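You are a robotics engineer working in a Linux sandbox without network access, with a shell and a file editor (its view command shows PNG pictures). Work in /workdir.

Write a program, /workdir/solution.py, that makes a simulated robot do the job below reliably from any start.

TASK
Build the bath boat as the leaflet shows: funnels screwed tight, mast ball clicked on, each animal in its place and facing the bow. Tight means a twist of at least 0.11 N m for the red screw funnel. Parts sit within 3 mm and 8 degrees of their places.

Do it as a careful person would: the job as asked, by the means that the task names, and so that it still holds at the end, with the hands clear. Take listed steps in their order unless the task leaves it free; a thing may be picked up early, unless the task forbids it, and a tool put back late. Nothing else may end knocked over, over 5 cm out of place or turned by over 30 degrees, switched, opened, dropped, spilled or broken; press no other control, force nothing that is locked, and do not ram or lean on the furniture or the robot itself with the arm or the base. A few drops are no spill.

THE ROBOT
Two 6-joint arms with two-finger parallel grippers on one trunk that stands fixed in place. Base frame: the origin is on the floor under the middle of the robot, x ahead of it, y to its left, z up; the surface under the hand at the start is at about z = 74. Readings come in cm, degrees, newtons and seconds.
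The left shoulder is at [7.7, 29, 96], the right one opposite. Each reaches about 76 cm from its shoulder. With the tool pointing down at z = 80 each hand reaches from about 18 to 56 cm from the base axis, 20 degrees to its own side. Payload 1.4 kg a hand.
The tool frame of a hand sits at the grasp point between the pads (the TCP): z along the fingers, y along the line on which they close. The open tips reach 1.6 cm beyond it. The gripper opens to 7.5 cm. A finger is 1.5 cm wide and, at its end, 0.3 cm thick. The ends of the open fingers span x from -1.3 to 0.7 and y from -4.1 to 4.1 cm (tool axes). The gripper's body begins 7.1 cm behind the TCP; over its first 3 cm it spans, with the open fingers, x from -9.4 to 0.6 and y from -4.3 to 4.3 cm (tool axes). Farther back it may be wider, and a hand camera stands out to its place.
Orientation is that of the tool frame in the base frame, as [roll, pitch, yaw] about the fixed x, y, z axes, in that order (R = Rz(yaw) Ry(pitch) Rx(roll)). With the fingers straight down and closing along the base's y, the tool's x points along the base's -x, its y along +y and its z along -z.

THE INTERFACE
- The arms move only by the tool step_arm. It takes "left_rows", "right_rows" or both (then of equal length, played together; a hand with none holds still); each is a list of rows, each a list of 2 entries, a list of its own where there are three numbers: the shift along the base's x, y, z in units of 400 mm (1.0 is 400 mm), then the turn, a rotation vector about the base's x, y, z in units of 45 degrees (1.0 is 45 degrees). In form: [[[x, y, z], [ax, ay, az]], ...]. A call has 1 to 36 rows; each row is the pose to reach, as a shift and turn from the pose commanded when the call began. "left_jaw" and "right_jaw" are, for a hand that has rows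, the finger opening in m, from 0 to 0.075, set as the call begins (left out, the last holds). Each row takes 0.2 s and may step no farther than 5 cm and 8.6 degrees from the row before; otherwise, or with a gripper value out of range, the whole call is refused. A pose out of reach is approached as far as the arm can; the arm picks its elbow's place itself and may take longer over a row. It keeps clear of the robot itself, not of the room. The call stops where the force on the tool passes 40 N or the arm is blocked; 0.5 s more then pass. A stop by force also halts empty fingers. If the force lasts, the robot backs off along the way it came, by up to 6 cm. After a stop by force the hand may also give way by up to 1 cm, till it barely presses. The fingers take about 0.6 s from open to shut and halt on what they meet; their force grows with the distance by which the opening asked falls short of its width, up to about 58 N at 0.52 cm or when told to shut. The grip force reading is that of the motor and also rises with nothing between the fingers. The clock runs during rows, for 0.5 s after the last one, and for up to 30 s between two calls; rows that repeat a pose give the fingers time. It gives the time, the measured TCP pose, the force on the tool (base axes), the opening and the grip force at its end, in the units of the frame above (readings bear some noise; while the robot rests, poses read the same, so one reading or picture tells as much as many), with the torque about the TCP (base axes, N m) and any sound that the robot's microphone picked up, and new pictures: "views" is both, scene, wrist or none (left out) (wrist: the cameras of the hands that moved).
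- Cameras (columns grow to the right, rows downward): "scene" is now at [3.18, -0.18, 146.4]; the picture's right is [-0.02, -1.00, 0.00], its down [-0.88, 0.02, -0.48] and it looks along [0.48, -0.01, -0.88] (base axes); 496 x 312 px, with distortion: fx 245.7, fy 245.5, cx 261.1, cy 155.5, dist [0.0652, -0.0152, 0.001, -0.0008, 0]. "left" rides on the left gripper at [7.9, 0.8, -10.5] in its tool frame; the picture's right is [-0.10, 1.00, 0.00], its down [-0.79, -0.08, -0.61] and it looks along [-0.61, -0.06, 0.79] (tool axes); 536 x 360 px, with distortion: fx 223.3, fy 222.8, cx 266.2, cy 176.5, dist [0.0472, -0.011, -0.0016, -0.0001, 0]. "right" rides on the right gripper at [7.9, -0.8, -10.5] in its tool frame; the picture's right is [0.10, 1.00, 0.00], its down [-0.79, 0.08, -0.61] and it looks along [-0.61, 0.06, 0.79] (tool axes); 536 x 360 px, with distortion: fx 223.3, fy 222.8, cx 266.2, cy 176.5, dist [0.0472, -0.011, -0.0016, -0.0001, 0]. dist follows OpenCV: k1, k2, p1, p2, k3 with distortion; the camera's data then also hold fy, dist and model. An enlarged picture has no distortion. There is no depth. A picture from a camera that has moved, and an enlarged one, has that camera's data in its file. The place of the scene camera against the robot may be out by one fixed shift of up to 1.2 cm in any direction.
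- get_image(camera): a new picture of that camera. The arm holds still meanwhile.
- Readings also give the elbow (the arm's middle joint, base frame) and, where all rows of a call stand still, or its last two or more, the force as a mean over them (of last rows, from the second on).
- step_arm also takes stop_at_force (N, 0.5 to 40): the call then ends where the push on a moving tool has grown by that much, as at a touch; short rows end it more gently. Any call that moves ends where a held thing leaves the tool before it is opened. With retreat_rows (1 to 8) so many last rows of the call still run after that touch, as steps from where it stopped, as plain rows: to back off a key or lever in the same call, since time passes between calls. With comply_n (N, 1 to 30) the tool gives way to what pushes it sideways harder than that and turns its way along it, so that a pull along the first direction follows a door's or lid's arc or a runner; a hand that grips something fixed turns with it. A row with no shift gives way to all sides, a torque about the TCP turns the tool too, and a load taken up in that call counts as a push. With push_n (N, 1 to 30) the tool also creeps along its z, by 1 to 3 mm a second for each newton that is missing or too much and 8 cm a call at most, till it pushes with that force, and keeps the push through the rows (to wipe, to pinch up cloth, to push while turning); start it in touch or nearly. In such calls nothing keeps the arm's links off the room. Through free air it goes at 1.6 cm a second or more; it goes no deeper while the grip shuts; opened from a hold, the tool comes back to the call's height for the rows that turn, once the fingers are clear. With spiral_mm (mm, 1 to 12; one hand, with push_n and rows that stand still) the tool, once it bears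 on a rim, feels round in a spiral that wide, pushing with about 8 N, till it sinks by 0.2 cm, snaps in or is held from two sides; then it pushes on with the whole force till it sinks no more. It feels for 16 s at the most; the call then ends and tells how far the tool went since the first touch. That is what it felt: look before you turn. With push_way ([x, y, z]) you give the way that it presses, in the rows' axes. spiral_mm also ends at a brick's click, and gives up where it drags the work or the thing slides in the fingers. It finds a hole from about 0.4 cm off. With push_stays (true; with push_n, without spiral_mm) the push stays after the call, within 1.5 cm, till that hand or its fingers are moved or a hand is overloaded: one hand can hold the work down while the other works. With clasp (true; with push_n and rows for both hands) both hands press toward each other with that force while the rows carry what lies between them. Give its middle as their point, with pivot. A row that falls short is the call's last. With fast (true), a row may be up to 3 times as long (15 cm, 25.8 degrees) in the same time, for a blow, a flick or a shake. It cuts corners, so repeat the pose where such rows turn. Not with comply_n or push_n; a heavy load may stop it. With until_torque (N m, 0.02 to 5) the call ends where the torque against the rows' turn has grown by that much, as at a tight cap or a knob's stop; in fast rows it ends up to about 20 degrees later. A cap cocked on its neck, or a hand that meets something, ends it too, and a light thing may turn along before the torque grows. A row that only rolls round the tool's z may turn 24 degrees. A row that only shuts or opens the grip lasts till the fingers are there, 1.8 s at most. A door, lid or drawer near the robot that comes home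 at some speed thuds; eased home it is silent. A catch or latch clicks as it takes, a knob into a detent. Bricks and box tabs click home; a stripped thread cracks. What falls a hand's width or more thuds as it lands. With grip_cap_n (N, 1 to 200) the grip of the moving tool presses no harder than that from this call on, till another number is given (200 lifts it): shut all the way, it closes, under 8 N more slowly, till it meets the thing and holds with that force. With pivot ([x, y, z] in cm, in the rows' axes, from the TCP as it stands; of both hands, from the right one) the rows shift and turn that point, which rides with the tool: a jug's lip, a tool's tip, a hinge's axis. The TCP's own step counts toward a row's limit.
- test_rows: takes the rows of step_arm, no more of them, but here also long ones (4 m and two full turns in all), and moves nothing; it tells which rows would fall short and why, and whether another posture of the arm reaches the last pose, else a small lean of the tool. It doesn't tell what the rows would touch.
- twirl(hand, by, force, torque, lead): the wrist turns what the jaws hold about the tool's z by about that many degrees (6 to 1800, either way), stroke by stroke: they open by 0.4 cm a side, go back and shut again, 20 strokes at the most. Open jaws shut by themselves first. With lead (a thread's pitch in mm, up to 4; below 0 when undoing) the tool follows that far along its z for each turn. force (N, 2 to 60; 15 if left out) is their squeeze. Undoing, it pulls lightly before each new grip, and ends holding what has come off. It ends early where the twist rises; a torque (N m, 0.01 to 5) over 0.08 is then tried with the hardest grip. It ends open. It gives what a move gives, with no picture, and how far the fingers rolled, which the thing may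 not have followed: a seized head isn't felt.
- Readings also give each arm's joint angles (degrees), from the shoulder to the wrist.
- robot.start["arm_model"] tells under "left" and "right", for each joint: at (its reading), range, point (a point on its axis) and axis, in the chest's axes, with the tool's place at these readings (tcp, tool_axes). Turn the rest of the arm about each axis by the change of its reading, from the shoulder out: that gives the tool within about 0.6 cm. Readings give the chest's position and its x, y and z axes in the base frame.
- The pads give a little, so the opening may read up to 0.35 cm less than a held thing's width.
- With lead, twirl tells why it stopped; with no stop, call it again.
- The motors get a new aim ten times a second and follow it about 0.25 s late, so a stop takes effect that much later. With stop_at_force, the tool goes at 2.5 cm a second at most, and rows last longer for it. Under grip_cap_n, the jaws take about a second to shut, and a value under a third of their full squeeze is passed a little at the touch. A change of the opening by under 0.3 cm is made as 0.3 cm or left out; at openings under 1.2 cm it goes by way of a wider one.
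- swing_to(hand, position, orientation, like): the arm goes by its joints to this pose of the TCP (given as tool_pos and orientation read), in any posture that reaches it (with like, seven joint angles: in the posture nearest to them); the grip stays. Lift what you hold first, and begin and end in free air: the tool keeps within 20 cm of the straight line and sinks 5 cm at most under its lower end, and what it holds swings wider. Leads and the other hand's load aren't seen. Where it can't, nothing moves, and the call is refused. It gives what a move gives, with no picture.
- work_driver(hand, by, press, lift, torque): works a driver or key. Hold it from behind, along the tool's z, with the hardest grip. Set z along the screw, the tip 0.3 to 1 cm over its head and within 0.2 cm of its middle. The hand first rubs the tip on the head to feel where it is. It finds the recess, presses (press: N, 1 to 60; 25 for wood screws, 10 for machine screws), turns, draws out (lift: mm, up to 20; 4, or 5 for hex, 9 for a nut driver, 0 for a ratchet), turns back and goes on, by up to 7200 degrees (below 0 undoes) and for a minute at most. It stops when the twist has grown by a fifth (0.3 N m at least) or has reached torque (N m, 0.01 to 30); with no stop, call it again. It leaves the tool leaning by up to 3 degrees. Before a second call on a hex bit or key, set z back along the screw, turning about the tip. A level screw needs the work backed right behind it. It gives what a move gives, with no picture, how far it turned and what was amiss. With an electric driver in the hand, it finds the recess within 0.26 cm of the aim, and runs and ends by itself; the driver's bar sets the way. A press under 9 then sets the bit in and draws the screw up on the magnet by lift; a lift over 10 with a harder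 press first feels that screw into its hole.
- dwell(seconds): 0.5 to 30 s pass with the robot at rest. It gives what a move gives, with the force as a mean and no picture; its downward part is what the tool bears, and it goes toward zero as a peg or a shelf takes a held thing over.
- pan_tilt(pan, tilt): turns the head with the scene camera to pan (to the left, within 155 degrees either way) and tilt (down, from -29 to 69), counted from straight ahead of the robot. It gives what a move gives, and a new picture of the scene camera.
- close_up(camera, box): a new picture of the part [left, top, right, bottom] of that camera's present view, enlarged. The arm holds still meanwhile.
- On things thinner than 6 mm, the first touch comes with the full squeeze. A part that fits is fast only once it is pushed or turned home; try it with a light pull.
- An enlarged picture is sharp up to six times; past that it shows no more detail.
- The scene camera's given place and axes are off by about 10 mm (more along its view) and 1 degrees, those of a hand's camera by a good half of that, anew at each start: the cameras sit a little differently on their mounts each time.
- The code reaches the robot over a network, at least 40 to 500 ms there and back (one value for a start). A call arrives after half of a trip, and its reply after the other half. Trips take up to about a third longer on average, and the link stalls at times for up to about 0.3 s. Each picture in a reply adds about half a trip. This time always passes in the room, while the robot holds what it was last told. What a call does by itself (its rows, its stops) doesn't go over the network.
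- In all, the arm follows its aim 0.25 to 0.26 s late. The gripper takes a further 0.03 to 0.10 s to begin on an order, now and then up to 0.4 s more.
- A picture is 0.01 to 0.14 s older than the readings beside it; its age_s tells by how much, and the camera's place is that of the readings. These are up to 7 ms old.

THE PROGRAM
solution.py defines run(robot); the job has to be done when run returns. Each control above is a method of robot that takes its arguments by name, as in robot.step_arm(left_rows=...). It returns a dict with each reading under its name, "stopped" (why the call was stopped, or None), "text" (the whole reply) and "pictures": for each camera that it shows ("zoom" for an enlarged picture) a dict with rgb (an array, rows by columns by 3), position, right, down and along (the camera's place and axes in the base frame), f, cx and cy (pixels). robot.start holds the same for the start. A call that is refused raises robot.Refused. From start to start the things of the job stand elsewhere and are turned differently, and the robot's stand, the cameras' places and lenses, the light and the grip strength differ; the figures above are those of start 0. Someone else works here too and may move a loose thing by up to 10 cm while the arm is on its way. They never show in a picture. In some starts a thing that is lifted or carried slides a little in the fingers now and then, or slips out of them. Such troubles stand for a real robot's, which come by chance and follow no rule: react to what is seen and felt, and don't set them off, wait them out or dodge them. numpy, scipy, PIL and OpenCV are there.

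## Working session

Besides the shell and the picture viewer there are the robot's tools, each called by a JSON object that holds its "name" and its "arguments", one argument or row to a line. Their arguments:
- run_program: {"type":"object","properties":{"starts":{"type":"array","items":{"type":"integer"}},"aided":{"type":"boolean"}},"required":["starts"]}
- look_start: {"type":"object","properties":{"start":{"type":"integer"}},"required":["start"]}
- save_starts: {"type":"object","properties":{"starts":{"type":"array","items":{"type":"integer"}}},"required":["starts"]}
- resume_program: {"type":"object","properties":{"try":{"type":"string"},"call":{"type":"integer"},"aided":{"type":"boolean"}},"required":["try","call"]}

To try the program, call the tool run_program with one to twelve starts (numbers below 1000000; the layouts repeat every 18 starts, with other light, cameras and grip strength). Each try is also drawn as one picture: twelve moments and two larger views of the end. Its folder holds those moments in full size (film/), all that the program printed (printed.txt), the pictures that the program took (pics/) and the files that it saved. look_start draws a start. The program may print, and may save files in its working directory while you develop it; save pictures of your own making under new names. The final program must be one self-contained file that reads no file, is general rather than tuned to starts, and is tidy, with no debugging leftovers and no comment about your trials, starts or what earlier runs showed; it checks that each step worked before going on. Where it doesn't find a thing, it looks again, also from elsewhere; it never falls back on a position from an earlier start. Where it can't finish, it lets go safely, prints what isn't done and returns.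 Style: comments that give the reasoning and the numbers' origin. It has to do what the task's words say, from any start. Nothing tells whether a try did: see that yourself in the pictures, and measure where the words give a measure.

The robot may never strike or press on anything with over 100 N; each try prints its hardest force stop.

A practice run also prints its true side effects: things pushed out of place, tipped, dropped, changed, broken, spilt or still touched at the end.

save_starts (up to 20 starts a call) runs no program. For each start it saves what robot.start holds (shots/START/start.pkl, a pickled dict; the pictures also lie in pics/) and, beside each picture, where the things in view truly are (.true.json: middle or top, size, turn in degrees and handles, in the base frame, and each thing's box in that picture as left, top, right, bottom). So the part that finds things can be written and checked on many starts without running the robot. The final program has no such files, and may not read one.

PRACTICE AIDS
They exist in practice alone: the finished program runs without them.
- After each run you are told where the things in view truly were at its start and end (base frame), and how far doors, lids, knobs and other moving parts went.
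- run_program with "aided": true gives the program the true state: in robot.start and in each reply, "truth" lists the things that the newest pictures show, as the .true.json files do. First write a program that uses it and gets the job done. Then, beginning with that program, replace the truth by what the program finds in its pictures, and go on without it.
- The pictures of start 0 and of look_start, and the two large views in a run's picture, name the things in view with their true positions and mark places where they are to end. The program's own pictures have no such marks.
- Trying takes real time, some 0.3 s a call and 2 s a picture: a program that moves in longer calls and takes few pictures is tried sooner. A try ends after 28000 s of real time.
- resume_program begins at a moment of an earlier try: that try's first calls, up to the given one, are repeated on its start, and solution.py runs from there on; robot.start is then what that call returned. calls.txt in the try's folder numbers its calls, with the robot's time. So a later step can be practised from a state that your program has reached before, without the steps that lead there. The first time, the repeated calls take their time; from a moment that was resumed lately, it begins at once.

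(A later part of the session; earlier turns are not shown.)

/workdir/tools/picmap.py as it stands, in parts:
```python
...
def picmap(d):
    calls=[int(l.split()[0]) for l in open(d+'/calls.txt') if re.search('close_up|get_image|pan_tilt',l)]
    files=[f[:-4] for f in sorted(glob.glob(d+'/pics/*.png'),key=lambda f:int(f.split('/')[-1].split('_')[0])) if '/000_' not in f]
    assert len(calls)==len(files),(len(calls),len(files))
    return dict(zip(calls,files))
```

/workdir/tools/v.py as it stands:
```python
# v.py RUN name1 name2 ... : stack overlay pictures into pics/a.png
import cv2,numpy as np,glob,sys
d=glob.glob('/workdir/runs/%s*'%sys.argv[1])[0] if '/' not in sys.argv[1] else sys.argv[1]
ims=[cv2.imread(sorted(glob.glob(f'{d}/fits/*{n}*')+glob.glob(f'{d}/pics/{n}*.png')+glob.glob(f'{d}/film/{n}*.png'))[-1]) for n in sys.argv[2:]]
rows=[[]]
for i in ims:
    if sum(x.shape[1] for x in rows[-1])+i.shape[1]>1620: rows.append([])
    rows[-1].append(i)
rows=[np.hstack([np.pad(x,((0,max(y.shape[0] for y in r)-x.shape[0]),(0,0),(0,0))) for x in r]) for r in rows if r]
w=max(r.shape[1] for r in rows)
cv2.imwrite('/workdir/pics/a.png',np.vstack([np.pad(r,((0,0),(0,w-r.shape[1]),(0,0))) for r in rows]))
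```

View /workdir/pics/a.png

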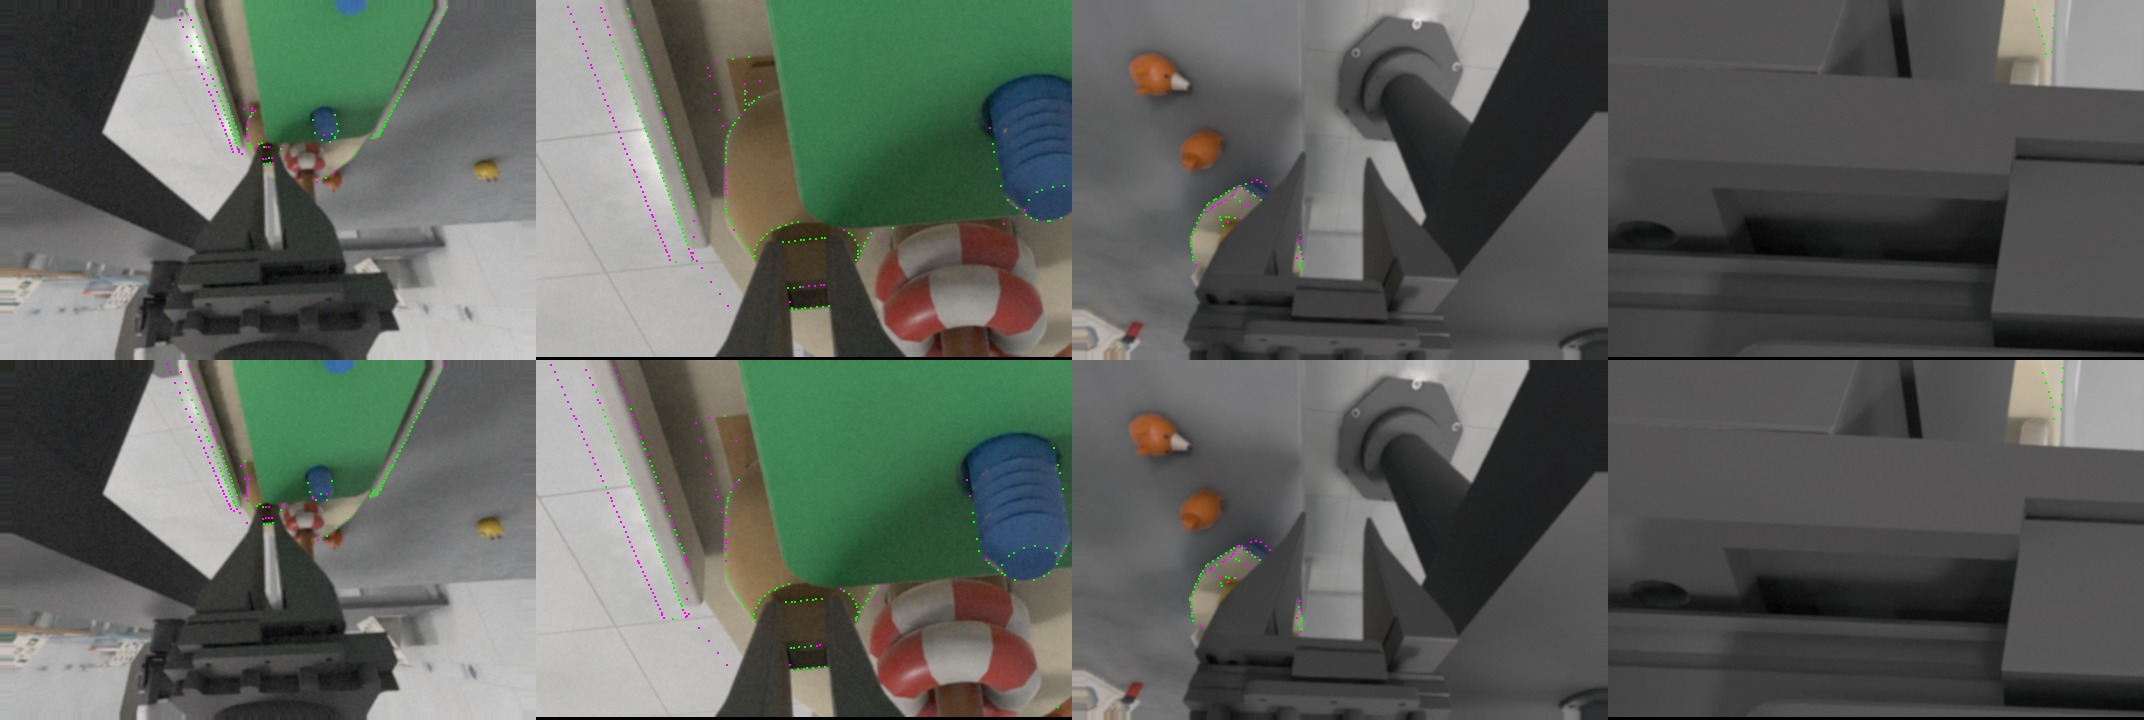

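```bash
cd /workdir && sed -i 's/>1620/>2200/' tools/v.py && python tools/v.py runs/026_start23 0185_measure 0384_measure 0507_measure 0659_measure 0730_measure && python -c "
import cv2; a=cv2.imread('/workdir/pics/a.png'); cv2.imwrite('/workdir/pics/a.png',cv2.resize(a,None,fx=.75,fy=.75,interpolation=cv2.INTER_AREA))"; grep -n "def hand_pose" -A8 src/*.py; cat src/50_room.py
```

```text
src/10_geom.py:99:def hand_pose(p, yaw=0.0, tilt=0.0):
src/10_geom.py-100-    """Fingers down, closing level. At yaw 0 the camera is on the robot's side; a positive
src/10_geom.py-101-    tilt swings the fingertips away from the camera, which adds reach."""
src/10_geom.py-102-    return pose(p, about('z', yaw) @ about('y', -tilt) @ np.diag([-1.0, 1.0, -1.0]))
src/10_geom.py-103-
src/10_geom.py-104-
# --------------------------------------------------------------------------
# Keeping clear. The arm is a set of spheres. Everything else is a set of columns that rise
# from the table, so a pose that is clear can also be left straight upward.
# A column is a row of x, y, cos and sin of its yaw, top, half length, half width, corner radius.
# --------------------------------------------------------------------------

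# The robot's own crossbar and the feet of its arms.
ROBOT_COLUMNS = np.array([(4, 0, 1, 0, 92, 9.5, 38, 0), (6, 30, 1, 0, 103, 5.5, 5.5, 5.5),
                          (6, -30, 1, 0, 103, 5.5, 5.5, 5.5)], np.float32)


def hand_spheres():
    """Rows of x, y, z, radius and finger (1, -1, or 0 for the rest), with the fingers shut.
    The body's and the camera's spheres are half a centimetre oversize."""
    rows = []
    for z, count in ((1.42, 2), (0.9, 3), (0.3, 3), (-0.5, 3), (-1.4, 4), (-2.5, 4), (-3.9, 4), (-5.6, 4)):
        back, front, inner, outer = [np.interp(z, FINGER[:, 0], column) for column in FINGER.T[1:]]
        thick = max((outer - inner) / 2, 0.16)
        for x, r in zip(np.linspace(front - thick, back + 0.2, count), np.linspace(thick, 0.2, count)):
            rows += [(x, side * (inner + r), z, r, side) for side in (1, -1)]
    rows += [(x, y, -8.7, 2.0, 0) for x in (-7.9, -5.5, -3.2, -0.9) for y in (-3.2, -1.1, 1.1, 3.2)]
    rows += [(-4.4, 0, z, r, 0) for z, r in ((-13, 3.9), (-18, 4.5), (-24, 5))]
    rows += [(x, 0, z, 1.5, 0) for x, z in ((1, -12.7), (3.3, -12.2), (5.6, -11.7))]
    rows += [(8.3, y, -12, 1.8, 0) for y in (0.9, -0.9)] + [(7.6, 0, -10.6, 1, 0)]
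    return np.array(rows, np.float32)


HAND = hand_spheres()


def part_columns(part):
    T = part.T
    if lean_of(T) > 15:
        points = part.points()
        middle = (points.min(0) + points.max(0)) / 2
        r = np.linalg.norm(points[:, :2] - middle[:2], axis=1).max()
        return np.array([(middle[0], middle[1], 1, 0, points[:, 2].max(), r, r, r)], np.float32)
    blocks = part.kind.blocks
    tops = apply(T, blocks[:, [0, 1, 3]])
    return np.column_stack([tops[:, :2], np.tile(unit(T[:2, 0]), (len(blocks), 1)), tops[:, 2],
                            blocks[:, 4:]]).astype(np.float32)


def hand_middles(T, opening):
    """The middles of the hand's spheres at many poses: poses x spheres x 3."""
    local = HAND[:, :3] + np.zeros((len(T), 1, 3))
    local[..., 1] += np.reshape(opening, (-1, 1)) * HAND[:, 4] / 2
    return local @ T[:, :3, :3].transpose(0, 2, 1) + T[:, None, :3, 3]


def arm_spheres(arm, q, opening, load=None):
    """Middles and radii of the hand, the forearm and a held part, at many postures."""
    true = q + arm.errors[:6]
    T, joints = arm.footing() @ arm.linkage.forward(true), apply(arm.footing(), arm.linkage.joints(true))
    forearm = joints[:, 2:3] + np.array([0.25, 0.5, 0.75])[:, None] * (joints[:, 1:2] - joints[:, 2:3])
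    middles, radii = [hand_middles(T, opening), forearm], [HAND[:, 3], [5, 5, 5]]
    if load is not None:
        middles.append(apply(load.local, load.kind.points) @ T[:, :3, :3].transpose(0, 2, 1) + T[:, None, :3, 3])
        radii.append(np.full(len(load.kind.points), 0.1))
    return np.concatenate(middles, 1).astype(np.float32), np.concatenate(radii).astype(np.float32)


def arm_columns(arm, postures):
    """The other arm as an obstacle, in all of these postures."""
    middles, radii = arm_spheres(arm, np.array(postures), arm.opening)
    radii[0] = 3   # stands for the fingers
    large = radii > 1.4
    middles, r = middles[:, large].reshape(-1, 3), np.tile(radii[large] + 1, len(postures))
    return np.column_stack([middles[:, :2], r * 0 + 1, r * 0, middles[:, 2] + r, r, r, r]).astype(np.float32)


def clearance(middles, radii, columns, horizon=3.0):
    """For each posture the least distance (cm) to a column, up to the horizon."""
    least = np.full(len(middles), horizon, np.float32)
    low, high = (middles - radii[:, None]).min(0), (middles + radii[:, None]).max(0)
    for x, y, c, s, top, long, wide, corner in columns:
        extent = math.hypot(long, wide) + horizon
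        near = np.flatnonzero((low[:, 0] < x + extent) & (high[:, 0] > x - extent) & (low[:, 1] < y + extent)
                              & (high[:, 1] > y - extent) & (low[:, 2] < top + horizon))
        if len(near):
            dx, dy, dz = (middles[:, near] - np.float32([x, y, top])).transpose(2, 0, 1)
            u, v = np.abs(c * dx + s * dy) - (long - corner), np.abs(c * dy - s * dx) - (wide - corner)
            side = np.hypot(np.maximum(u, 0), np.maximum(v, 0)) + np.minimum(np.maximum(u, v), 0) - corner
            d = np.hypot(np.maximum(side, 0), np.maximum(dz, 0)) + np.minimum(np.maximum(side, dz), 0)
            least = np.minimum(least, (d - radii[near]).min(1))
    return least


def over_table(middles, radii):
    return (middles[..., 2] - radii).min(1) - TABLE


def lifted(arm, q, rise):
    """The posture that much higher; at the edge of the reach it draws in as it rises."""
    linkage = arm.linkage
    poses = np.tile(raised(linkage.forward(q), rise), (100, 1, 1))
    poses[:, :3, 3] -= np.outer(np.arange(100) * 0.15, turns(2, q[0])[:, 0])
    options = linkage.backward(poses)
    bent = options[:, 2] > min(q[2] - 1e-3, math.radians(18))
    return np.clip(options[bent.argmax() if bent.any() else -1], np.minimum(linkage.LOW, q), np.maximum(linkage.HIGH, q))


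def route(arm, goal, columns, wanted=2.5):
    """Corners of a way to the goal: up, across by the joints, and down. The lowest way that
    keeps the wanted distance (cm) is taken."""

    def room(a, b, n):
        middles, radii = arm_spheres(arm, np.linspace(a, b, n), arm.opening, arm.held)
        return np.minimum(clearance(middles, radii, columns, wanted + 1), over_table(middles, radii))

    def climbs(q):
        """Postures above an end; on the way up nothing may come nearer than it is there."""
        found, least = [(0, q)], min(room(q, q, 1)[0], wanted / 2) - 0.35
        for rise in (2, 4, 7, 10, 13, 16, 20, 24):
            top = lifted(arm, q, rise)
            if room(found[-1][1], top, 4).min() < least:
                break
            found.append((rise, top))
        return found

    ups, downs = climbs(arm.target), climbs(goal)
    best = (-np.inf, None)
    for i, k in sorted(np.ndindex(len(ups), len(downs)), key=lambda pair: ups[pair[0]][0] + downs[pair[1]][0]):
        spare = room(ups[i][1], downs[k][1], 36).min()
        if spare > best[0] + 0.1:
            best = spare, [top for _, top in ups[1:i + 1] + downs[k::-1]]
        if spare >= wanted:
            break
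    if best[0] < 0.4:
        raise Trouble(f'the {arm.side} arm has no clear way')
    return best[1]
```

View /workdir/pics/a.png

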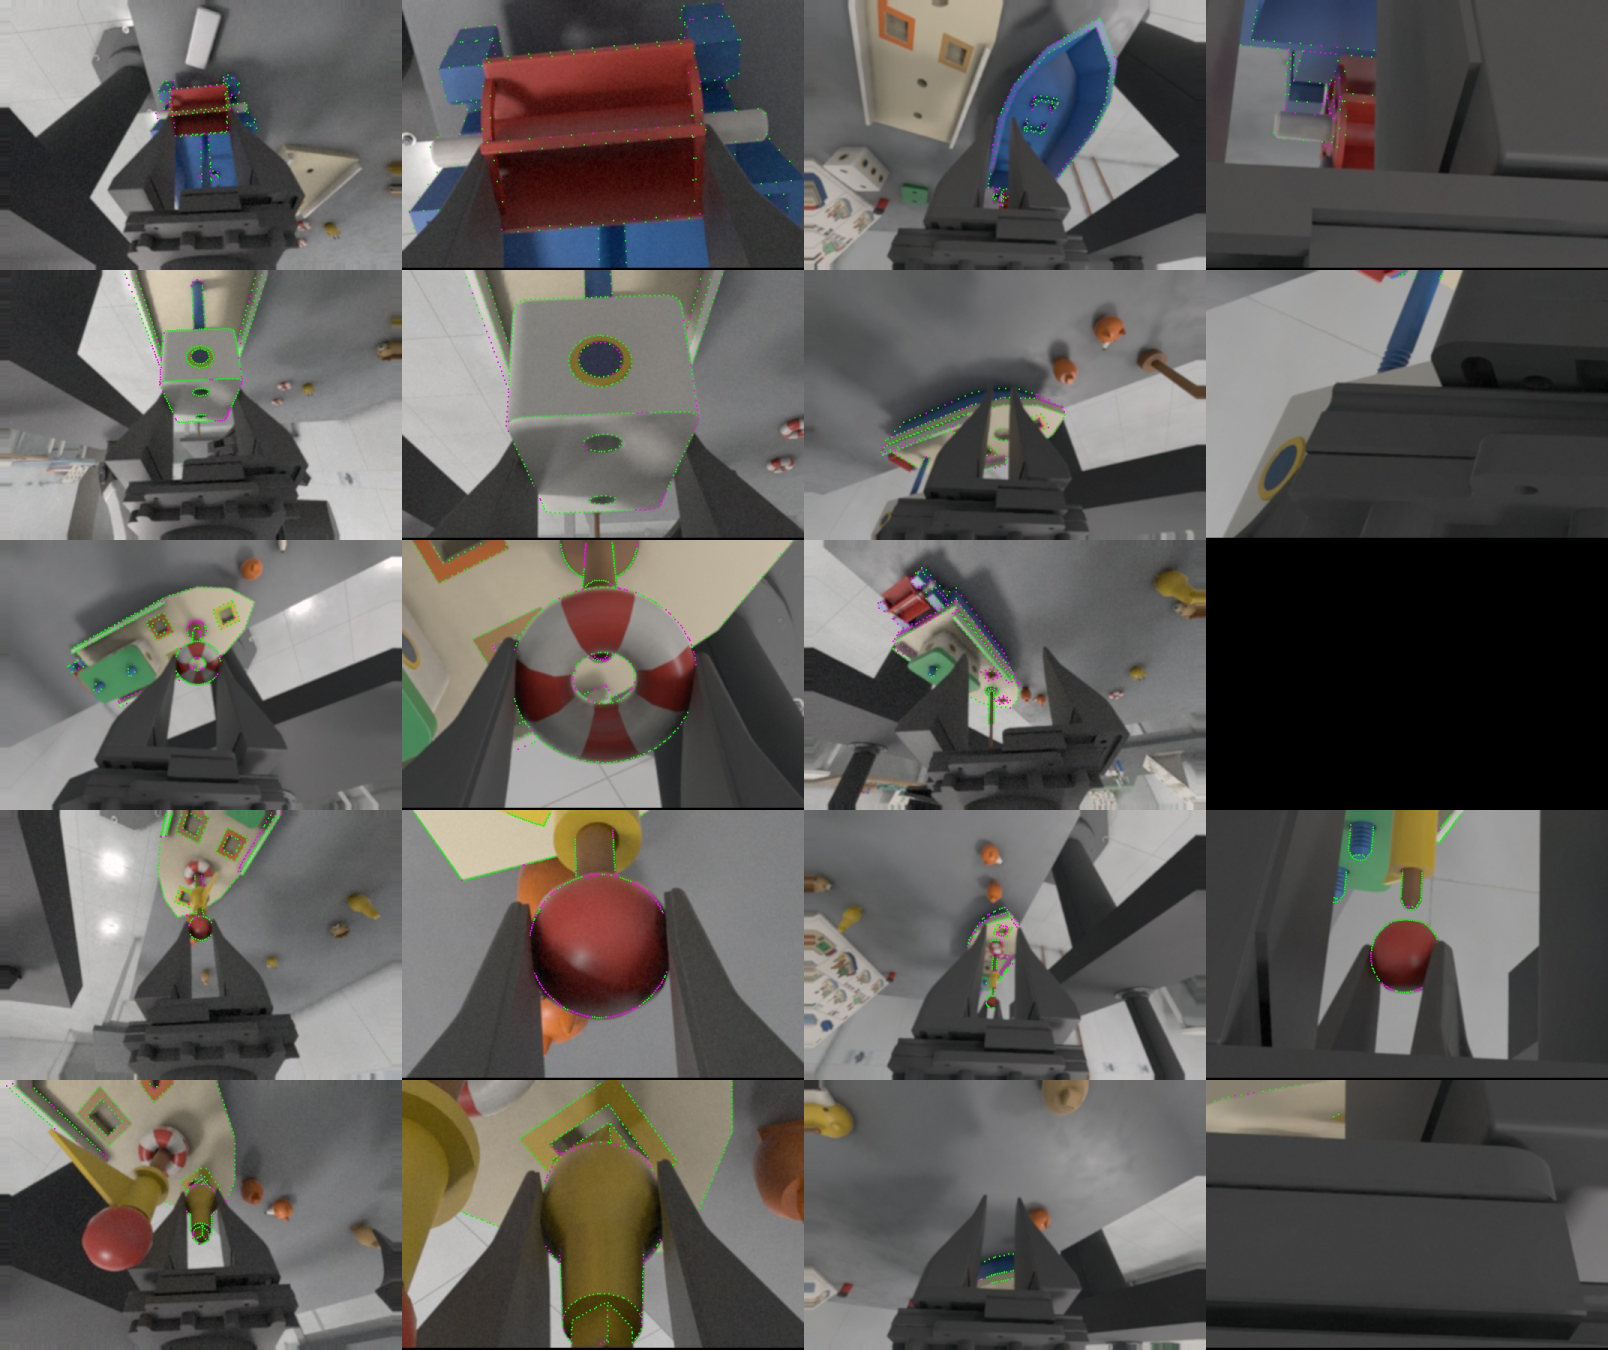

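```bash
cd /workdir && cat src/25_shapes.py | sed -n '/^def body_shape/,$p'; cat tools/replay.py; ls runs/026_start23/pics | sed -n '1,3p'; cat tools/picmap.py
```

```text
def body_shape(animal):
    profile = [(1.20, 1.00), (1.40, 1.40), (1.40, 2.80), (0.90, 3.80)]
    if animal == 'giraffe':
        profile.append((0.75, profile[-1][1] + 2.2))
    plinth, peg, tip, neck = 1.80, 0.80, 0.66, profile[-1][1]
    s = Shape().prism(rectangle(plinth, plinth), 0, profile[0][1], FUR[animal]).lathe(profile, FUR[animal])
    return s.loft([level(rectangle(peg, peg), neck), level(rectangle(peg, peg), neck + 0.80),
                   level(rectangle(tip, tip), neck + PEG)], FUR[animal])


def head_shape(animal):
    fur = FUR[animal]
    s = Shape().lathe([(0.97, 0), (1.28, 0.34), (1.35, 0.48), (1.42, 1.16), (1.30, 1.88), (0.95, 2.32),
                       (0.62, 2.57), (0, 2.70)], fur, creases=False)
    tip, snout, nose = {'fox': (0.24, 2.29, 2.40), 'giraffe': (0.51, 2.19, 2.20), 'lion': (0.51, 1.70, 1.69)}[animal]
    s.lathe([(0.64, 1.31), (tip, snout)], 'white', pose((0, 0, 0.98), FORWARD), 20, False)
    s.ball((nose, 0, 1.07), 0.21, 'black')
    for side in (1, -1):
        s.ball((1.1, side * 0.6, 1.8), 0.16, 'black')
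        if animal == 'fox':
            s.loft([level(circle(0.49, 0, side * 0.76, 12), 2.00), level(circle(0.06, 0, side * 0.75, 12), 3.38)],
                   fur, creases=False)
        if animal == 'giraffe':
            s.ball((0, side * 1.16, 2.22), 0.29, fur).ball((0, side * 0.42, 3.26), 0.24, 'brown')
            s.prism(circle(0.14, 0, side * 0.41, 10), 2.5, 3.2, fur)
        if animal == 'lion':
            s.ball((0.10, side * 1.14, 2.25), 0.36, fur)
    if animal == 'lion':
        mane = circle(1, n=24) * np.tile([1.78, 1.52], 12)[:, None]
        s.prism(mane, -0.65, -0.05, 'brown', pose((0, 0, 1.80), about('x', -173) @ FORWARD))
    return s


# A finger in the tool's axes, from its root to its tip: z, x of its back and of its front
# (camera) edge, y of its inner and of its outer face.
FINGER = np.array([(-6.45, -7.0, 0.65, 0.41, 2.30), (-3.95, -5.45, 0.62, 0.25, 1.86),
                   (-2.45, -4.05, 0.60, 0.15, 1.25), (-1.25, -2.95, 0.58, 0.08, 0.77),
                   (0.37, -1.55, 0.57, 0.00, 0.49), (1.45, -0.31, 0.54, 0.01, 0.31),
                   (1.60, -0.27, 0.50, 0.06, 0.16)])


def finger_shape(side):
    rings = [level((np.array([(front, inner), (front, outer), (back, min(outer, inner + 0.15)), (back, inner)])
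                    * (1, side))[::side], z) for z, back, front, inner, outer in FINGER]
    s = Shape().loft(rings, ['any'] + ['black'] * (len(rings) - 2))
    s.sharp[:] = False
    return s


def hand_shape():
    """The gripper's body, wrist and camera, only as something that hides other things."""
    s = Shape().prism(rectangle(10.6, 10, -4.1), -11, -6.6, 'any').prism(circle(3.6, -4.4, n=10), -27, -11, 'any')
    s.prism(circle(0.8, n=6), 0, 8.5, 'any', pose((-1.5, 0, -13.2), about('y', 78)))
    return s.prism(rectangle(4, 4.4, 8.3), -13.6, -9.8, 'any')
# offline replay of one vision step from snaps.pkl:  B,args,kw=bench(run,snap)
import os; os.environ['OFFLINE']='1'
from lib import *
import lib
from picmap import picmap
QUIET=[False]
class Fake:
    def __init__(s,d,start,n): s.m=picmap(d); s.start=start; s.n=n; s.t=0
    def pic(s,key):
        s.n+=1; f=s.m[s.n]; data=json.load(open(f+'.json')); data['rgb']=cv2.imread(f+'.png')[...,::-1]; return {'pictures':{key:data}}
    def get_image(s,camera): return s.pic(camera)
    def close_up(s,camera,box): return s.pic('zoom')
def snaps(d):
    out=[]
    with open(d+'/snaps.pkl','rb') as f:
        while True:
            try: out.append(pickle.load(f))
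            except EOFError: return out
CACHE={}
def bench(d,st):
    if d not in CACHE:
        ck=pickle.load(open(sorted(glob.glob(d+'/ck*.pkl'))[0],'rb')); r=Fake(d,ck['start'],0); B=Builder(r); B.head=Eye(r,'scene',Frame(ck['headT']),ck['head']); B.all=list(B.parts); CACHE[d]=B
    B=CACHE[d]; B.robot.n=st['n']; lib.ROBOT[0]=B.robot; st=pickle.loads(pickle.dumps(st))
    B.parts=[]
    for s in st['parts']: B.parts.append(next(p for p in B.all if p.name==s['name'] and p not in B.parts))
    fr=lambda f:None if f is None else B.parts[f[1]] if f[0]=='part' else B.arms[f[1]].hand
    B.__dict__.update(st['B']); B.head.frame.local=st['headT']; B.observer=None if st.get('observer') is None else B.arms[st['observer']]
    for a,s in zip(B.arms,st['arms']): a.camera.local=s.pop('camera'); a.held=fr(s.pop('held')); a.__dict__.update(s); a.update_frames()
    for p,s in zip(B.parts,st['parts']): p.parent=fr(s.pop('parent')); p.__dict__.update(s)
    args=[B.arms[x[1]] if x[0]=='arm' else B.parts[x[1]] if x[0]=='part' else Seat(None if x[1] is None else B.parts[x[1]],*x[2:]) if x[0]=='seat' else x[1] for x in st['args']]
    return B,args,st['kw']
def name_of(st):
    for x in st['args']:
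        if x[0]=='part': return st['parts'][x[1]]['name']
    if st['args']:
        h=st['arms'][st['args'][0][1]]['held']; return h and st['parts'][h[1]]['name']
src=open('/workdir/src/dev.py').read()
exec(src[src.index('ROBOT=[None]'):src.index('def check(b)')],vars(lib)); lib.LOG[0]=sys.stdout
os.makedirs('/workdir/off',exist_ok=True); os.chdir('/workdir/off')
def quiet(): lib.LOG[0]=open(os.devnull,'w'); lib.overlay=lambda *a:None
000_left.json
000_left.png
000_right.json
import glob,re
def picmap(d):
    calls=[int(l.split()[0]) for l in open(d+'/calls.txt') if re.search('close_up|get_image|pan_tilt',l)]
    files=[f[:-4] for f in sorted(glob.glob(d+'/pics/*.png'),key=lambda f:int(f.split('/')[-1].split('_')[0])) if '/000_' not in f]
    assert len(calls)==len(files),(len(calls),len(files))
    return dict(zip(calls,files))
```

```bash
cd /workdir && cat src/40_vision.py
```

```text
# --------------------------------------------------------------------------
# Fitting shapes to pictures
# --------------------------------------------------------------------------

def spread(shift=0.0, turn=0.0):
    """Covariance of a pose from standard deviations (cm, degrees), one or three of each."""
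    sd = np.concatenate([np.broadcast_to(shift, 3), np.radians(np.broadcast_to(turn, 3))])
    return np.diag(np.maximum(sd, 1e-5) ** 2)


def about_point(doubt, lever):
    """A doubt given about a point, as that of a frame whose origin lies lever from the point."""
    M = np.eye(6)
    M[:3, 3:] = np.cross(np.eye(3), lever).T
    return M @ doubt @ M.T


class Frame:
    """A pose relative to a parent; a thing is a frame that has a shape."""

    def __init__(self, local, parent=None, shape=None):
        self.local, self.parent, self.shape = local.copy(), parent, shape

    @property
    def T(self):
        return self.local if self.parent is None else self.parent.T @ self.local

    def lineage(self):
        return [self] + ([] if self.parent is None else self.parent.lineage())


def colour_features(rgb):
    """Log brightness and two chroma axes (red-green, yellow-blue) that ignore the lighting."""
    r, g, b = rgb[..., 0], rgb[..., 1], rgb[..., 2]
    grey = (r + g + b) / 3 + 8
    return np.stack([0.6 * np.log(grey), (r - g) / grey * 0.71, (r + g - 2 * b) / grey * 0.41], -1)


PAINT_FEATURES = colour_features(np.array(list(PAINTS.values()), np.float32))


def paint_match(features, paint):
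    """0 to 1: how well the chroma suits the paint. Gloss and shade change the saturation
    much more than the hue, so the saturation is judged more loosely."""
    wanted = PAINT_FEATURES[paint][..., 1:]
    strength = np.linalg.norm(wanted, axis=-1)
    way = unit(wanted)
    along = features[..., 1] * way[..., 0] + features[..., 2] * way[..., 1]
    across = features[..., 1] * way[..., 1] - features[..., 2] * way[..., 0]
    off = np.where(strength < 0.01, np.hypot(features[..., 1], features[..., 2]), across)
    loose = np.where(paint == PAINT['stripes'], 0.6, 0.07 + 0.33 * strength)
    return np.exp(-0.5 * (((along - strength) / loose) ** 2 + (off / (0.07 + 0.08 * strength)) ** 2))


class Picture:
    """An undistorted, colour-balanced picture whose camera rides on a frame."""

    def __init__(self, data, frame, balance):
        rgb = data['rgb'].astype(np.float32)
        self.f, self.centre = float(data['f']), np.array([data['cx'], data['cy']], float)
        if data.get('dist') is not None:
            ideal = np.array([[self.f, 0, data['cx']], [0, self.f, data['cy']], [0, 0, 1]])
            real = ideal.copy()
            real[1, 1] = data.get('fy', self.f)
            maps = cv2.initUndistortRectifyMap(real, np.array(data['dist'], float), None, ideal,
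                                               rgb.shape[1::-1], cv2.CV_32FC1)
            rgb = cv2.remap(rgb, *maps, cv2.INTER_CUBIC, borderMode=cv2.BORDER_REPLICATE)
        self.rgb = cv2.GaussianBlur(np.clip(rgb, 0, 255) * balance.astype(np.float32), (0, 0), 0.7)
        self.size = np.array(rgb.shape[1::-1])
        self.frame = frame

    def pixels(self, points):
        """Pixels of points given in the camera's axes."""
        return points[..., :2] / np.maximum(points[..., 2:], 0.5) * self.f + self.centre

    def project(self, points):
        return self.pixels(apply(inverse(self.frame.T), points))

    def on_plane(self, pixel, z):
        T = self.frame.T
        pixel = np.asarray(pixel, float)
        way = np.concatenate([(pixel - self.centre) / self.f, np.ones(pixel.shape[:-1] + (1,))], -1) @ T[:3, :3].T
        return T[:3, 3] + way * (z - T[2, 3]) / np.minimum(way[..., 2:], -1e-3)

    def colours(self, pixels):
        pixels = pixels.astype(np.float32)
        return cv2.remap(self.rgb, pixels[..., 0], pixels[..., 1], cv2.INTER_LINEAR,
                         borderMode=cv2.BORDER_REPLICATE)


def camera_pose(data):
    u, _, v = np.linalg.svd(np.column_stack([data['right'], data['down'], data['along']]))
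    return pose(data['position'], u @ v)


def colour_balance(rgb):
    """Channel gains that make the many nearly grey pixels (table, walls) truly grey."""
    pixels = rgb[::3, ::3].reshape(-1, 3).astype(float)
    pixels = pixels[(pixels.mean(1) > 50) & (np.ptp(pixels, axis=1) < 0.3 * pixels.mean(1))]
    return 1 / np.median(pixels / pixels.mean(1, keepdims=True), 0) if len(pixels) else np.ones(3)


def cast(picture, things, pixels):
    """All the front faces that cover these pixels: pixel index, depth, paint, thing index."""
    view = inverse(picture.frame.T)
    hits = [(np.zeros(0, int), np.zeros(0), np.zeros(0, int), np.zeros(0, int))]
    low, high = pixels.min(0), pixels.max(0)
    for number, thing in enumerate(things):
        V = apply(view @ thing.T, thing.shape.vertices)
        P = picture.pixels(V)
        if np.any(P.min(0) > high) or np.any(P.max(0) < low):
            continue
        corners, depth = P[thing.shape.triangles], V[thing.shape.triangles, 2]
        u, v = corners[:, 1] - corners[:, 0], corners[:, 2] - corners[:, 0]
        area = u[:, 0] * v[:, 1] - u[:, 1] * v[:, 0]
        a, b = corners.min(1), corners.max(1)
        front = np.flatnonzero((area < -1e-6) & (depth.min(1) > 1) & (a < high).all(1) & (b > low).all(1))
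        near = np.flatnonzero((pixels > P.min(0)).all(1) & (pixels < P.max(0)).all(1))
        x, y = pixels[near, :1], pixels[near, 1:]
        i, k = np.nonzero((x >= a[front, 0]) & (x <= b[front, 0]) & (y >= a[front, 1]) & (y <= b[front, 1]))
        i, k = near[i], front[k]
        d = pixels[i] - corners[k, 0]
        s = (d[:, 0] * v[k, 1] - d[:, 1] * v[k, 0]) / area[k]
        t = (u[k, 0] * d[:, 1] - u[k, 1] * d[:, 0]) / area[k]
        inside = (s >= 0) & (t >= 0) & (s + t <= 1)
        i, k, s, t = i[inside], k[inside], s[inside], t[inside]
        z = 1 / ((1 - s - t) / depth[k, 0] + s / depth[k, 1] + t / depth[k, 2])
        hits.append((i, z, thing.shape.face_paint[k], np.full(len(i), number)))
    return [np.concatenate(column) for column in zip(*hits)]


def nearest_paint(count, index, depth, paint):
    result = np.full(count, PAINT['table'])
    order = np.argsort(-depth)
    result[index[order]] = paint[order]
    return result


class Outline:
    """Points on the visible edges of one thing in one picture, and where they were found."""

    def __init__(self, picture, thing, scenery, most=260):
        self.picture, self.thing = picture, thing
        shape, T = thing.shape, inverse(picture.frame.T) @ thing.T
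        ends = apply(T, shape.vertices)[shape.edges]
        facing = np.einsum('efk,ek->ef', shape.normals @ T[:3, :3].T, unit(ends[:, 0]))
        front = facing < 0
        crease = shape.sharp & (facing.max(1) < -0.12)
        border = (front[:, 0] != front[:, 1]) | (shape.sharp & front.any(1) & (facing.min(1) < -0.12) & ~crease
                                                 & (np.ptp(facing, axis=1) > 1e-6))
        P = picture.pixels(ends)
        chosen = np.flatnonzero((crease | border) & (ends[:, :, 2].min(1) > 1)
                                & (P.max(1) > 0).all(1) & (P.min(1) < picture.size).all(1))
        spans = np.linalg.norm(P[chosen, 1] - P[chosen, 0], axis=1)
        total = np.concatenate([[0], np.cumsum(spans)])
        stations = np.arange(1.5, total[-1], max(3.0, total[-1] / (8 * most)))
        k = np.searchsorted(total, stations) - 1
        edge, share = chosen[k], (stations - total[k]) / spans[k]
        points = ends[edge, 0] + share[:, None] * (ends[edge, 1] - ends[edge, 0])
        pixels = picture.pixels(points)
        keep = np.flatnonzero((pixels > 4).all(1) & (pixels < picture.size - 5).all(1))
        keep = keep[np.linspace(0, len(keep) - 1, min(len(keep), 2 * most)).astype(int)]
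        edge, share, points, pixels = edge[keep], share[keep], points[keep], pixels[keep]
        way = unit(P[edge, 1] - P[edge, 0])
        # The normal points from the better-seen face (inside) to what lies beyond the edge.
        first = facing[edge, 0] <= facing[edge, 1]
        normal = np.column_stack([-way[:, 1], way[:, 0]]) * np.where(first, 1, -1)[:, None]
        inside = shape.paints[edge, np.where(first, 0, 1)]
        outside = shape.paints[edge, np.where(first, 1, 0)]
        n = len(edge)
        hidden = np.zeros(n, bool)
        if n:
            probes = np.vstack([pixels + 0.3 * normal, pixels + 2.5 * normal, pixels - 2.5 * normal])
            i, z, paint, owner = cast(picture, scenery, probes)
            own = owner == scenery.index(thing)
            margin = np.where(own, 0.06, 0.1) + np.where(i < n, 1.5, 9) * z / picture.f
            hidden[i[(z < points[i % n, 2] - margin) & ((i < n) | ~own)] % n] = True
            beyond = (i >= n) & (i < 2 * n)
            outside = np.where(crease[edge], outside, nearest_paint(n, i[beyond] - n, z[beyond], paint[beyond]))
        keep = ~hidden & (inside != PAINT['any'])
        self.edge, self.share, self.normal = edge[keep], share[keep], normal[keep]
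        self.inside, self.outside = inside[keep], outside[keep]
        self.points = apply(inverse(T), points[keep])
        self.faint, self.border = self.inside == self.outside, ~crease[self.edge]
        self.round = ~shape.sharp[self.edge]
        self.found, self.weight = pixels[keep], np.zeros(keep.sum())
        self.scale = picture.f / np.median(points[keep, 2]) if keep.any() else 1.0   # pixels a cm
        self.reach = 3

    def search(self, distance):
        """Look that far (cm) along each normal for the step that best suits the paints on its two sides."""
        reach = self.reach = int(np.clip(distance * self.scale, 3, 36))
        pixels = self.picture.project(apply(self.thing.T, self.points))
        t = np.arange(-reach - 3, reach + 4, dtype=float)
        line = pixels[:, None] + t[None, :, None] * self.normal[:, None]
        beside = self.normal[:, None, ::-1] * (1, -1)
        rgb = sum(self.picture.colours(line + k * beside) for k in (-1, 0, 1)) / 3
        features = colour_features(rgb)
        step = features[:, 2:-4] - features[:, 4:-2]
        size = np.linalg.norm(step, axis=2)
        expected = (PAINT_FEATURES[self.inside] - PAINT_FEATURES[self.outside]) * (0.5, 1, 1)
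        agreement = np.einsum('ntk,nk->nt', step, unit(expected))
        striped = (self.inside == PAINT['stripes']) | (self.outside == PAINT['stripes'])
        agreement[striped] = np.maximum(agreement[striped], 0.5 * size[striped])
        score = np.maximum(agreement, 0) + 0.15 * size
        # Between faces of one paint only the shading differs; grain alone makes steps of 0.02.
        score = np.where(self.faint[:, None], size ** 2 / (size ** 2 + 0.04 ** 2), score / (score + 0.1))
        # Steel takes on the colours around it, and so does the rim of a glossy, round part.
        deeper = colour_features(self.picture.colours(line[:, 3:-3] - 0.25 * self.scale * self.normal[:, None]))
        mirror = np.where((self.inside == PAINT['steel'])[:, None], 0.7,
                          0.4 * self.round[:, None] * paint_match(deeper, self.inside[:, None]))
        score *= 0.08 + np.maximum(paint_match(features[:, :-6], self.inside[:, None]), mirror)
        score *= 0.35 + 0.65 * paint_match(features[:, 6:], self.outside[:, None])
        score *= np.exp(-0.5 * (t[3:-3] / (1.2 * reach)) ** 2)
        # The edge itself is at the nearest peak of the plain gradient: chroma would bias it.
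        gradient = np.linalg.norm(rgb[:, 2:] - rgb[:, :-2], axis=2)
        rows = np.arange(len(pixels))
        best = score.argmax(1)
        quality = score[rows, best]
        k = best + 1 + np.stack([gradient[rows, best + j] for j in (1, 2, 3)]).argmax(0)
        a, b, c = gradient[rows, k - 1], gradient[rows, k], gradient[rows, k + 1]
        offset = t[k + 1] + np.clip(0.5 * (a - c) / np.minimum(a - 2 * b + c, -1e-6), -0.6, 0.6)
        self.found = pixels + offset[:, None] * self.normal
        self.weight = np.clip((quality - 0.12) / 0.35, 0, 1) * ((b >= a) & (b >= c))
        self.weight *= np.where(self.faint, 0.5 if distance < 0.35 or reach <= 5 else 0.1, 1.0)

    def residuals(self):
        """Pixels from each point to its edge, the points, and how a shift of them tells on it."""
        world = apply(self.thing.T, self.points)
        C = self.picture.frame.T
        X = apply(inverse(C), world)
        r = np.sum((self.found - self.picture.pixels(X)) * self.normal, 1)
        slope = np.column_stack([self.normal, -np.sum(self.normal * X[:, :2], 1) / X[:, 2]])
        return r, world, slope * (self.picture.f / X[:, 2:]) @ C[:3, :3].T

    def tolerance(self):
        """Pixels by which a true edge may be off: noise, and 0.15 mm of error in the shape."""
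        return math.hypot(0.45, 0.015 * self.scale)


class Fit:
    """Moves frames till the things' edges lie on those of the pictures."""

    def __init__(self, doubts, views, reaches, most=260):
        """doubts: the frames that may move, each with its covariance in its parent's axes.
        views: rows of (pictures, things, other things that may hide them).
        reaches: how far (cm) edges are looked for in each round."""
        pairs = [(picture, thing, list(dict.fromkeys([*things, *others])))
                 for pictures, things, others in views for picture in pictures for thing in things]
        self.doubts, self.free = doubts, list(doubts)
        self.prior = [frame.local for frame in self.free]
        for reach in reaches:
            self.outlines = [Outline(*pair, most) for pair in pairs]
            self.outlines = [outline for outline in self.outlines if len(outline.points) > 3]
            pairs = [pair for pair in pairs if any(pair[:2] == (o.picture, o.thing) for o in self.outlines)]
            for repeat in range(2):
                for outline in self.outlines:
                    outline.search(reach)
                for share in (1.0, 0.5, 0.3)[repeat:]:
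                    self._step(share)

    def undo(self):
        for frame, prior in zip(self.free, self.prior):
            frame.local = prior

    def equations(self, outline, width):
        r, world, slope = outline.residuals()
        sigma = outline.tolerance()
        weight = outline.weight / (1 + (r / max(width * 0.6, 1.3 * sigma)) ** 2) ** 2
        # Errors along an outline are shared, so it counts as 40 independent points at most.
        weight *= min(1.0, 40 / len(r)) / sigma ** 2
        J = np.zeros((len(r), 6 * len(self.free)))
        of_thing, of_camera = outline.thing.lineage(), outline.picture.frame.lineage()
        for n, frame in enumerate(self.free):
            sign = (frame in of_thing) - (frame in of_camera)
            if sign:
                axes = np.eye(3) if frame.parent is None else frame.parent.T[:3, :3]
                J[:, 6 * n:6 * n + 3] = sign * slope @ axes
                J[:, 6 * n + 3:6 * n + 6] = sign * np.cross(world - frame.T[:3, 3], slope) @ axes
        return J, r, weight

    def prior_equations(self):
        H, g = np.zeros((6 * len(self.free),) * 2), np.zeros(6 * len(self.free))
        for n, (frame, prior) in enumerate(zip(self.free, self.prior)):
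            block = slice(6 * n, 6 * n + 6)
            H[block, block] = np.linalg.inv(self.doubts[frame])
            g[block] = H[block, block] @ difference(prior, frame.local)
        return H, g

    def _step(self, share):
        H, g = self.prior_equations()
        for outline in self.outlines:
            J, r, weight = self.equations(outline, share * outline.reach)
            # Blur or the model may make a whole outline too wide: that much is not read as depth.
            rim = weight * outline.border
            wider = J.T @ rim / (rim.sum() + (0.7 * outline.tolerance()) ** -2)
            H += J.T @ (J * weight[:, None]) - np.outer(wider, J.T @ rim)
            g += J.T @ (r * weight) - wider * (rim @ r)
        self.information = H
        for frame, d in zip(self.free, np.linalg.solve(H, g).reshape(-1, 6)):
            frame.local = nudged(frame.local, d)

    def doubt(self, frame):
        n = 6 * self.free.index(frame)
        return np.linalg.inv(self.information)[n:n + 6, n:n + 6]

    def support(self, thing):
        """The share of the thing's clear edges that were found in place, and their number."""
        good = count = 0.0
        for outline in self.outlines:
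            if outline.thing is thing:
                worth = np.where(outline.faint, 0.15, 1.0)
                close = np.abs(outline.residuals()[0]) < 2.5 * outline.tolerance()
                good += np.sum(worth * (close & (outline.weight > 0.2)))
                count += worth.sum()
        return good / max(count, 8.0), count


def seek(picture, thing, others, radius, yaws=(0,), grain=0.12):
    """Coarse search: slides the thing's outline over the picture, within radius (cm) of where
    it is thought to be and turned by each of the yaws. Gives (score, pose), the best first."""
    start = thing.local.copy()
    middle = thing.shape.vertices.mean(0)
    pivot = apply(start, (0, 0, middle[2]))
    distance = length(apply(thing.T, middle) - picture.frame.T[:3, 3])
    step = max(1.0, grain * picture.f / distance)
    small = cv2.resize(picture.rgb, None, fx=1 / step, fy=1 / step, interpolation=cv2.INTER_AREA)
    n = int(radius * picture.f / distance / step) + 1
    features = np.pad(colour_features(small), ((n + 3, n + 3), (n + 3, n + 3), (0, 0)), mode='edge')
    matches, results = {}, []
    scenery = [thing] + [other for other in others if other is not thing]
    penalty = 1 - 0.1 * np.add.outer(*[np.linspace(-1, 1, 2 * n + 1, dtype=np.float32) ** 2] * 2)
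    for yaw in yaws:
        thing.local = upright(*pivot, yaw) @ pose(-pivot) @ start
        outline = Outline(picture, thing, scenery, 45)
        clear = np.flatnonzero(~outline.faint)
        if len(clear) < 8:
            continue
        total = np.zeros((2 * n + 1, 2 * n + 1), np.float32)
        for k in clear:
            inside, outside = outline.inside[k], outline.outside[k]
            if (inside, outside) not in matches:
                way = unit((PAINT_FEATURES[inside] - PAINT_FEATURES[outside]) * (0.5, 1, 1))
                matches[inside, outside] = (paint_match(features, inside).astype(np.float32),
                                            (features @ way).astype(np.float32))
            match, contrast = matches[inside, outside]
            a, b = [np.s_[y:y + 2 * n + 1, x:x + 2 * n + 1] for x, y in
                    (np.rint((outline.found[k] + 0.5) / step + 2.5 + s * outline.normal[k]).astype(int)
                     for s in (-1.2, 1.2))]
            rise = np.maximum(contrast[a] - contrast[b], 0)
            total += match[a] * rise / (rise + 0.1)
        total *= penalty / len(clear)
        y, x = np.unravel_index(total.argmax(), total.shape)
        here = apply(thing.T, middle)
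        there = picture.on_plane(picture.project(here) + step * np.array([x - n, y - n]), here[2])
        results.append((float(total[y, x]), shifted(thing.T, there - here)))
    thing.local = start
    return sorted(results, key=lambda result: -result[0])
```

```bash
cd /workdir && cat > tools/t20.py <<'E'
from replay import *
from picmap import picmap
d='/workdir/runs/026_start23'
m=picmap(d)
ims=[cv2.imread(m[n]+'.png') for n in (750,771,792,837,842,847,852,859,863)]
ims=[(255*(i/255.)**.7).astype(np.uint8) for i in ims]
cv2.imwrite('/workdir/pics/a.png',np.vstack([np.hstack(ims[k:k+3]) for k in (0,3,6)]))
E
python tools/t20.py
```

```text
(no output)
```

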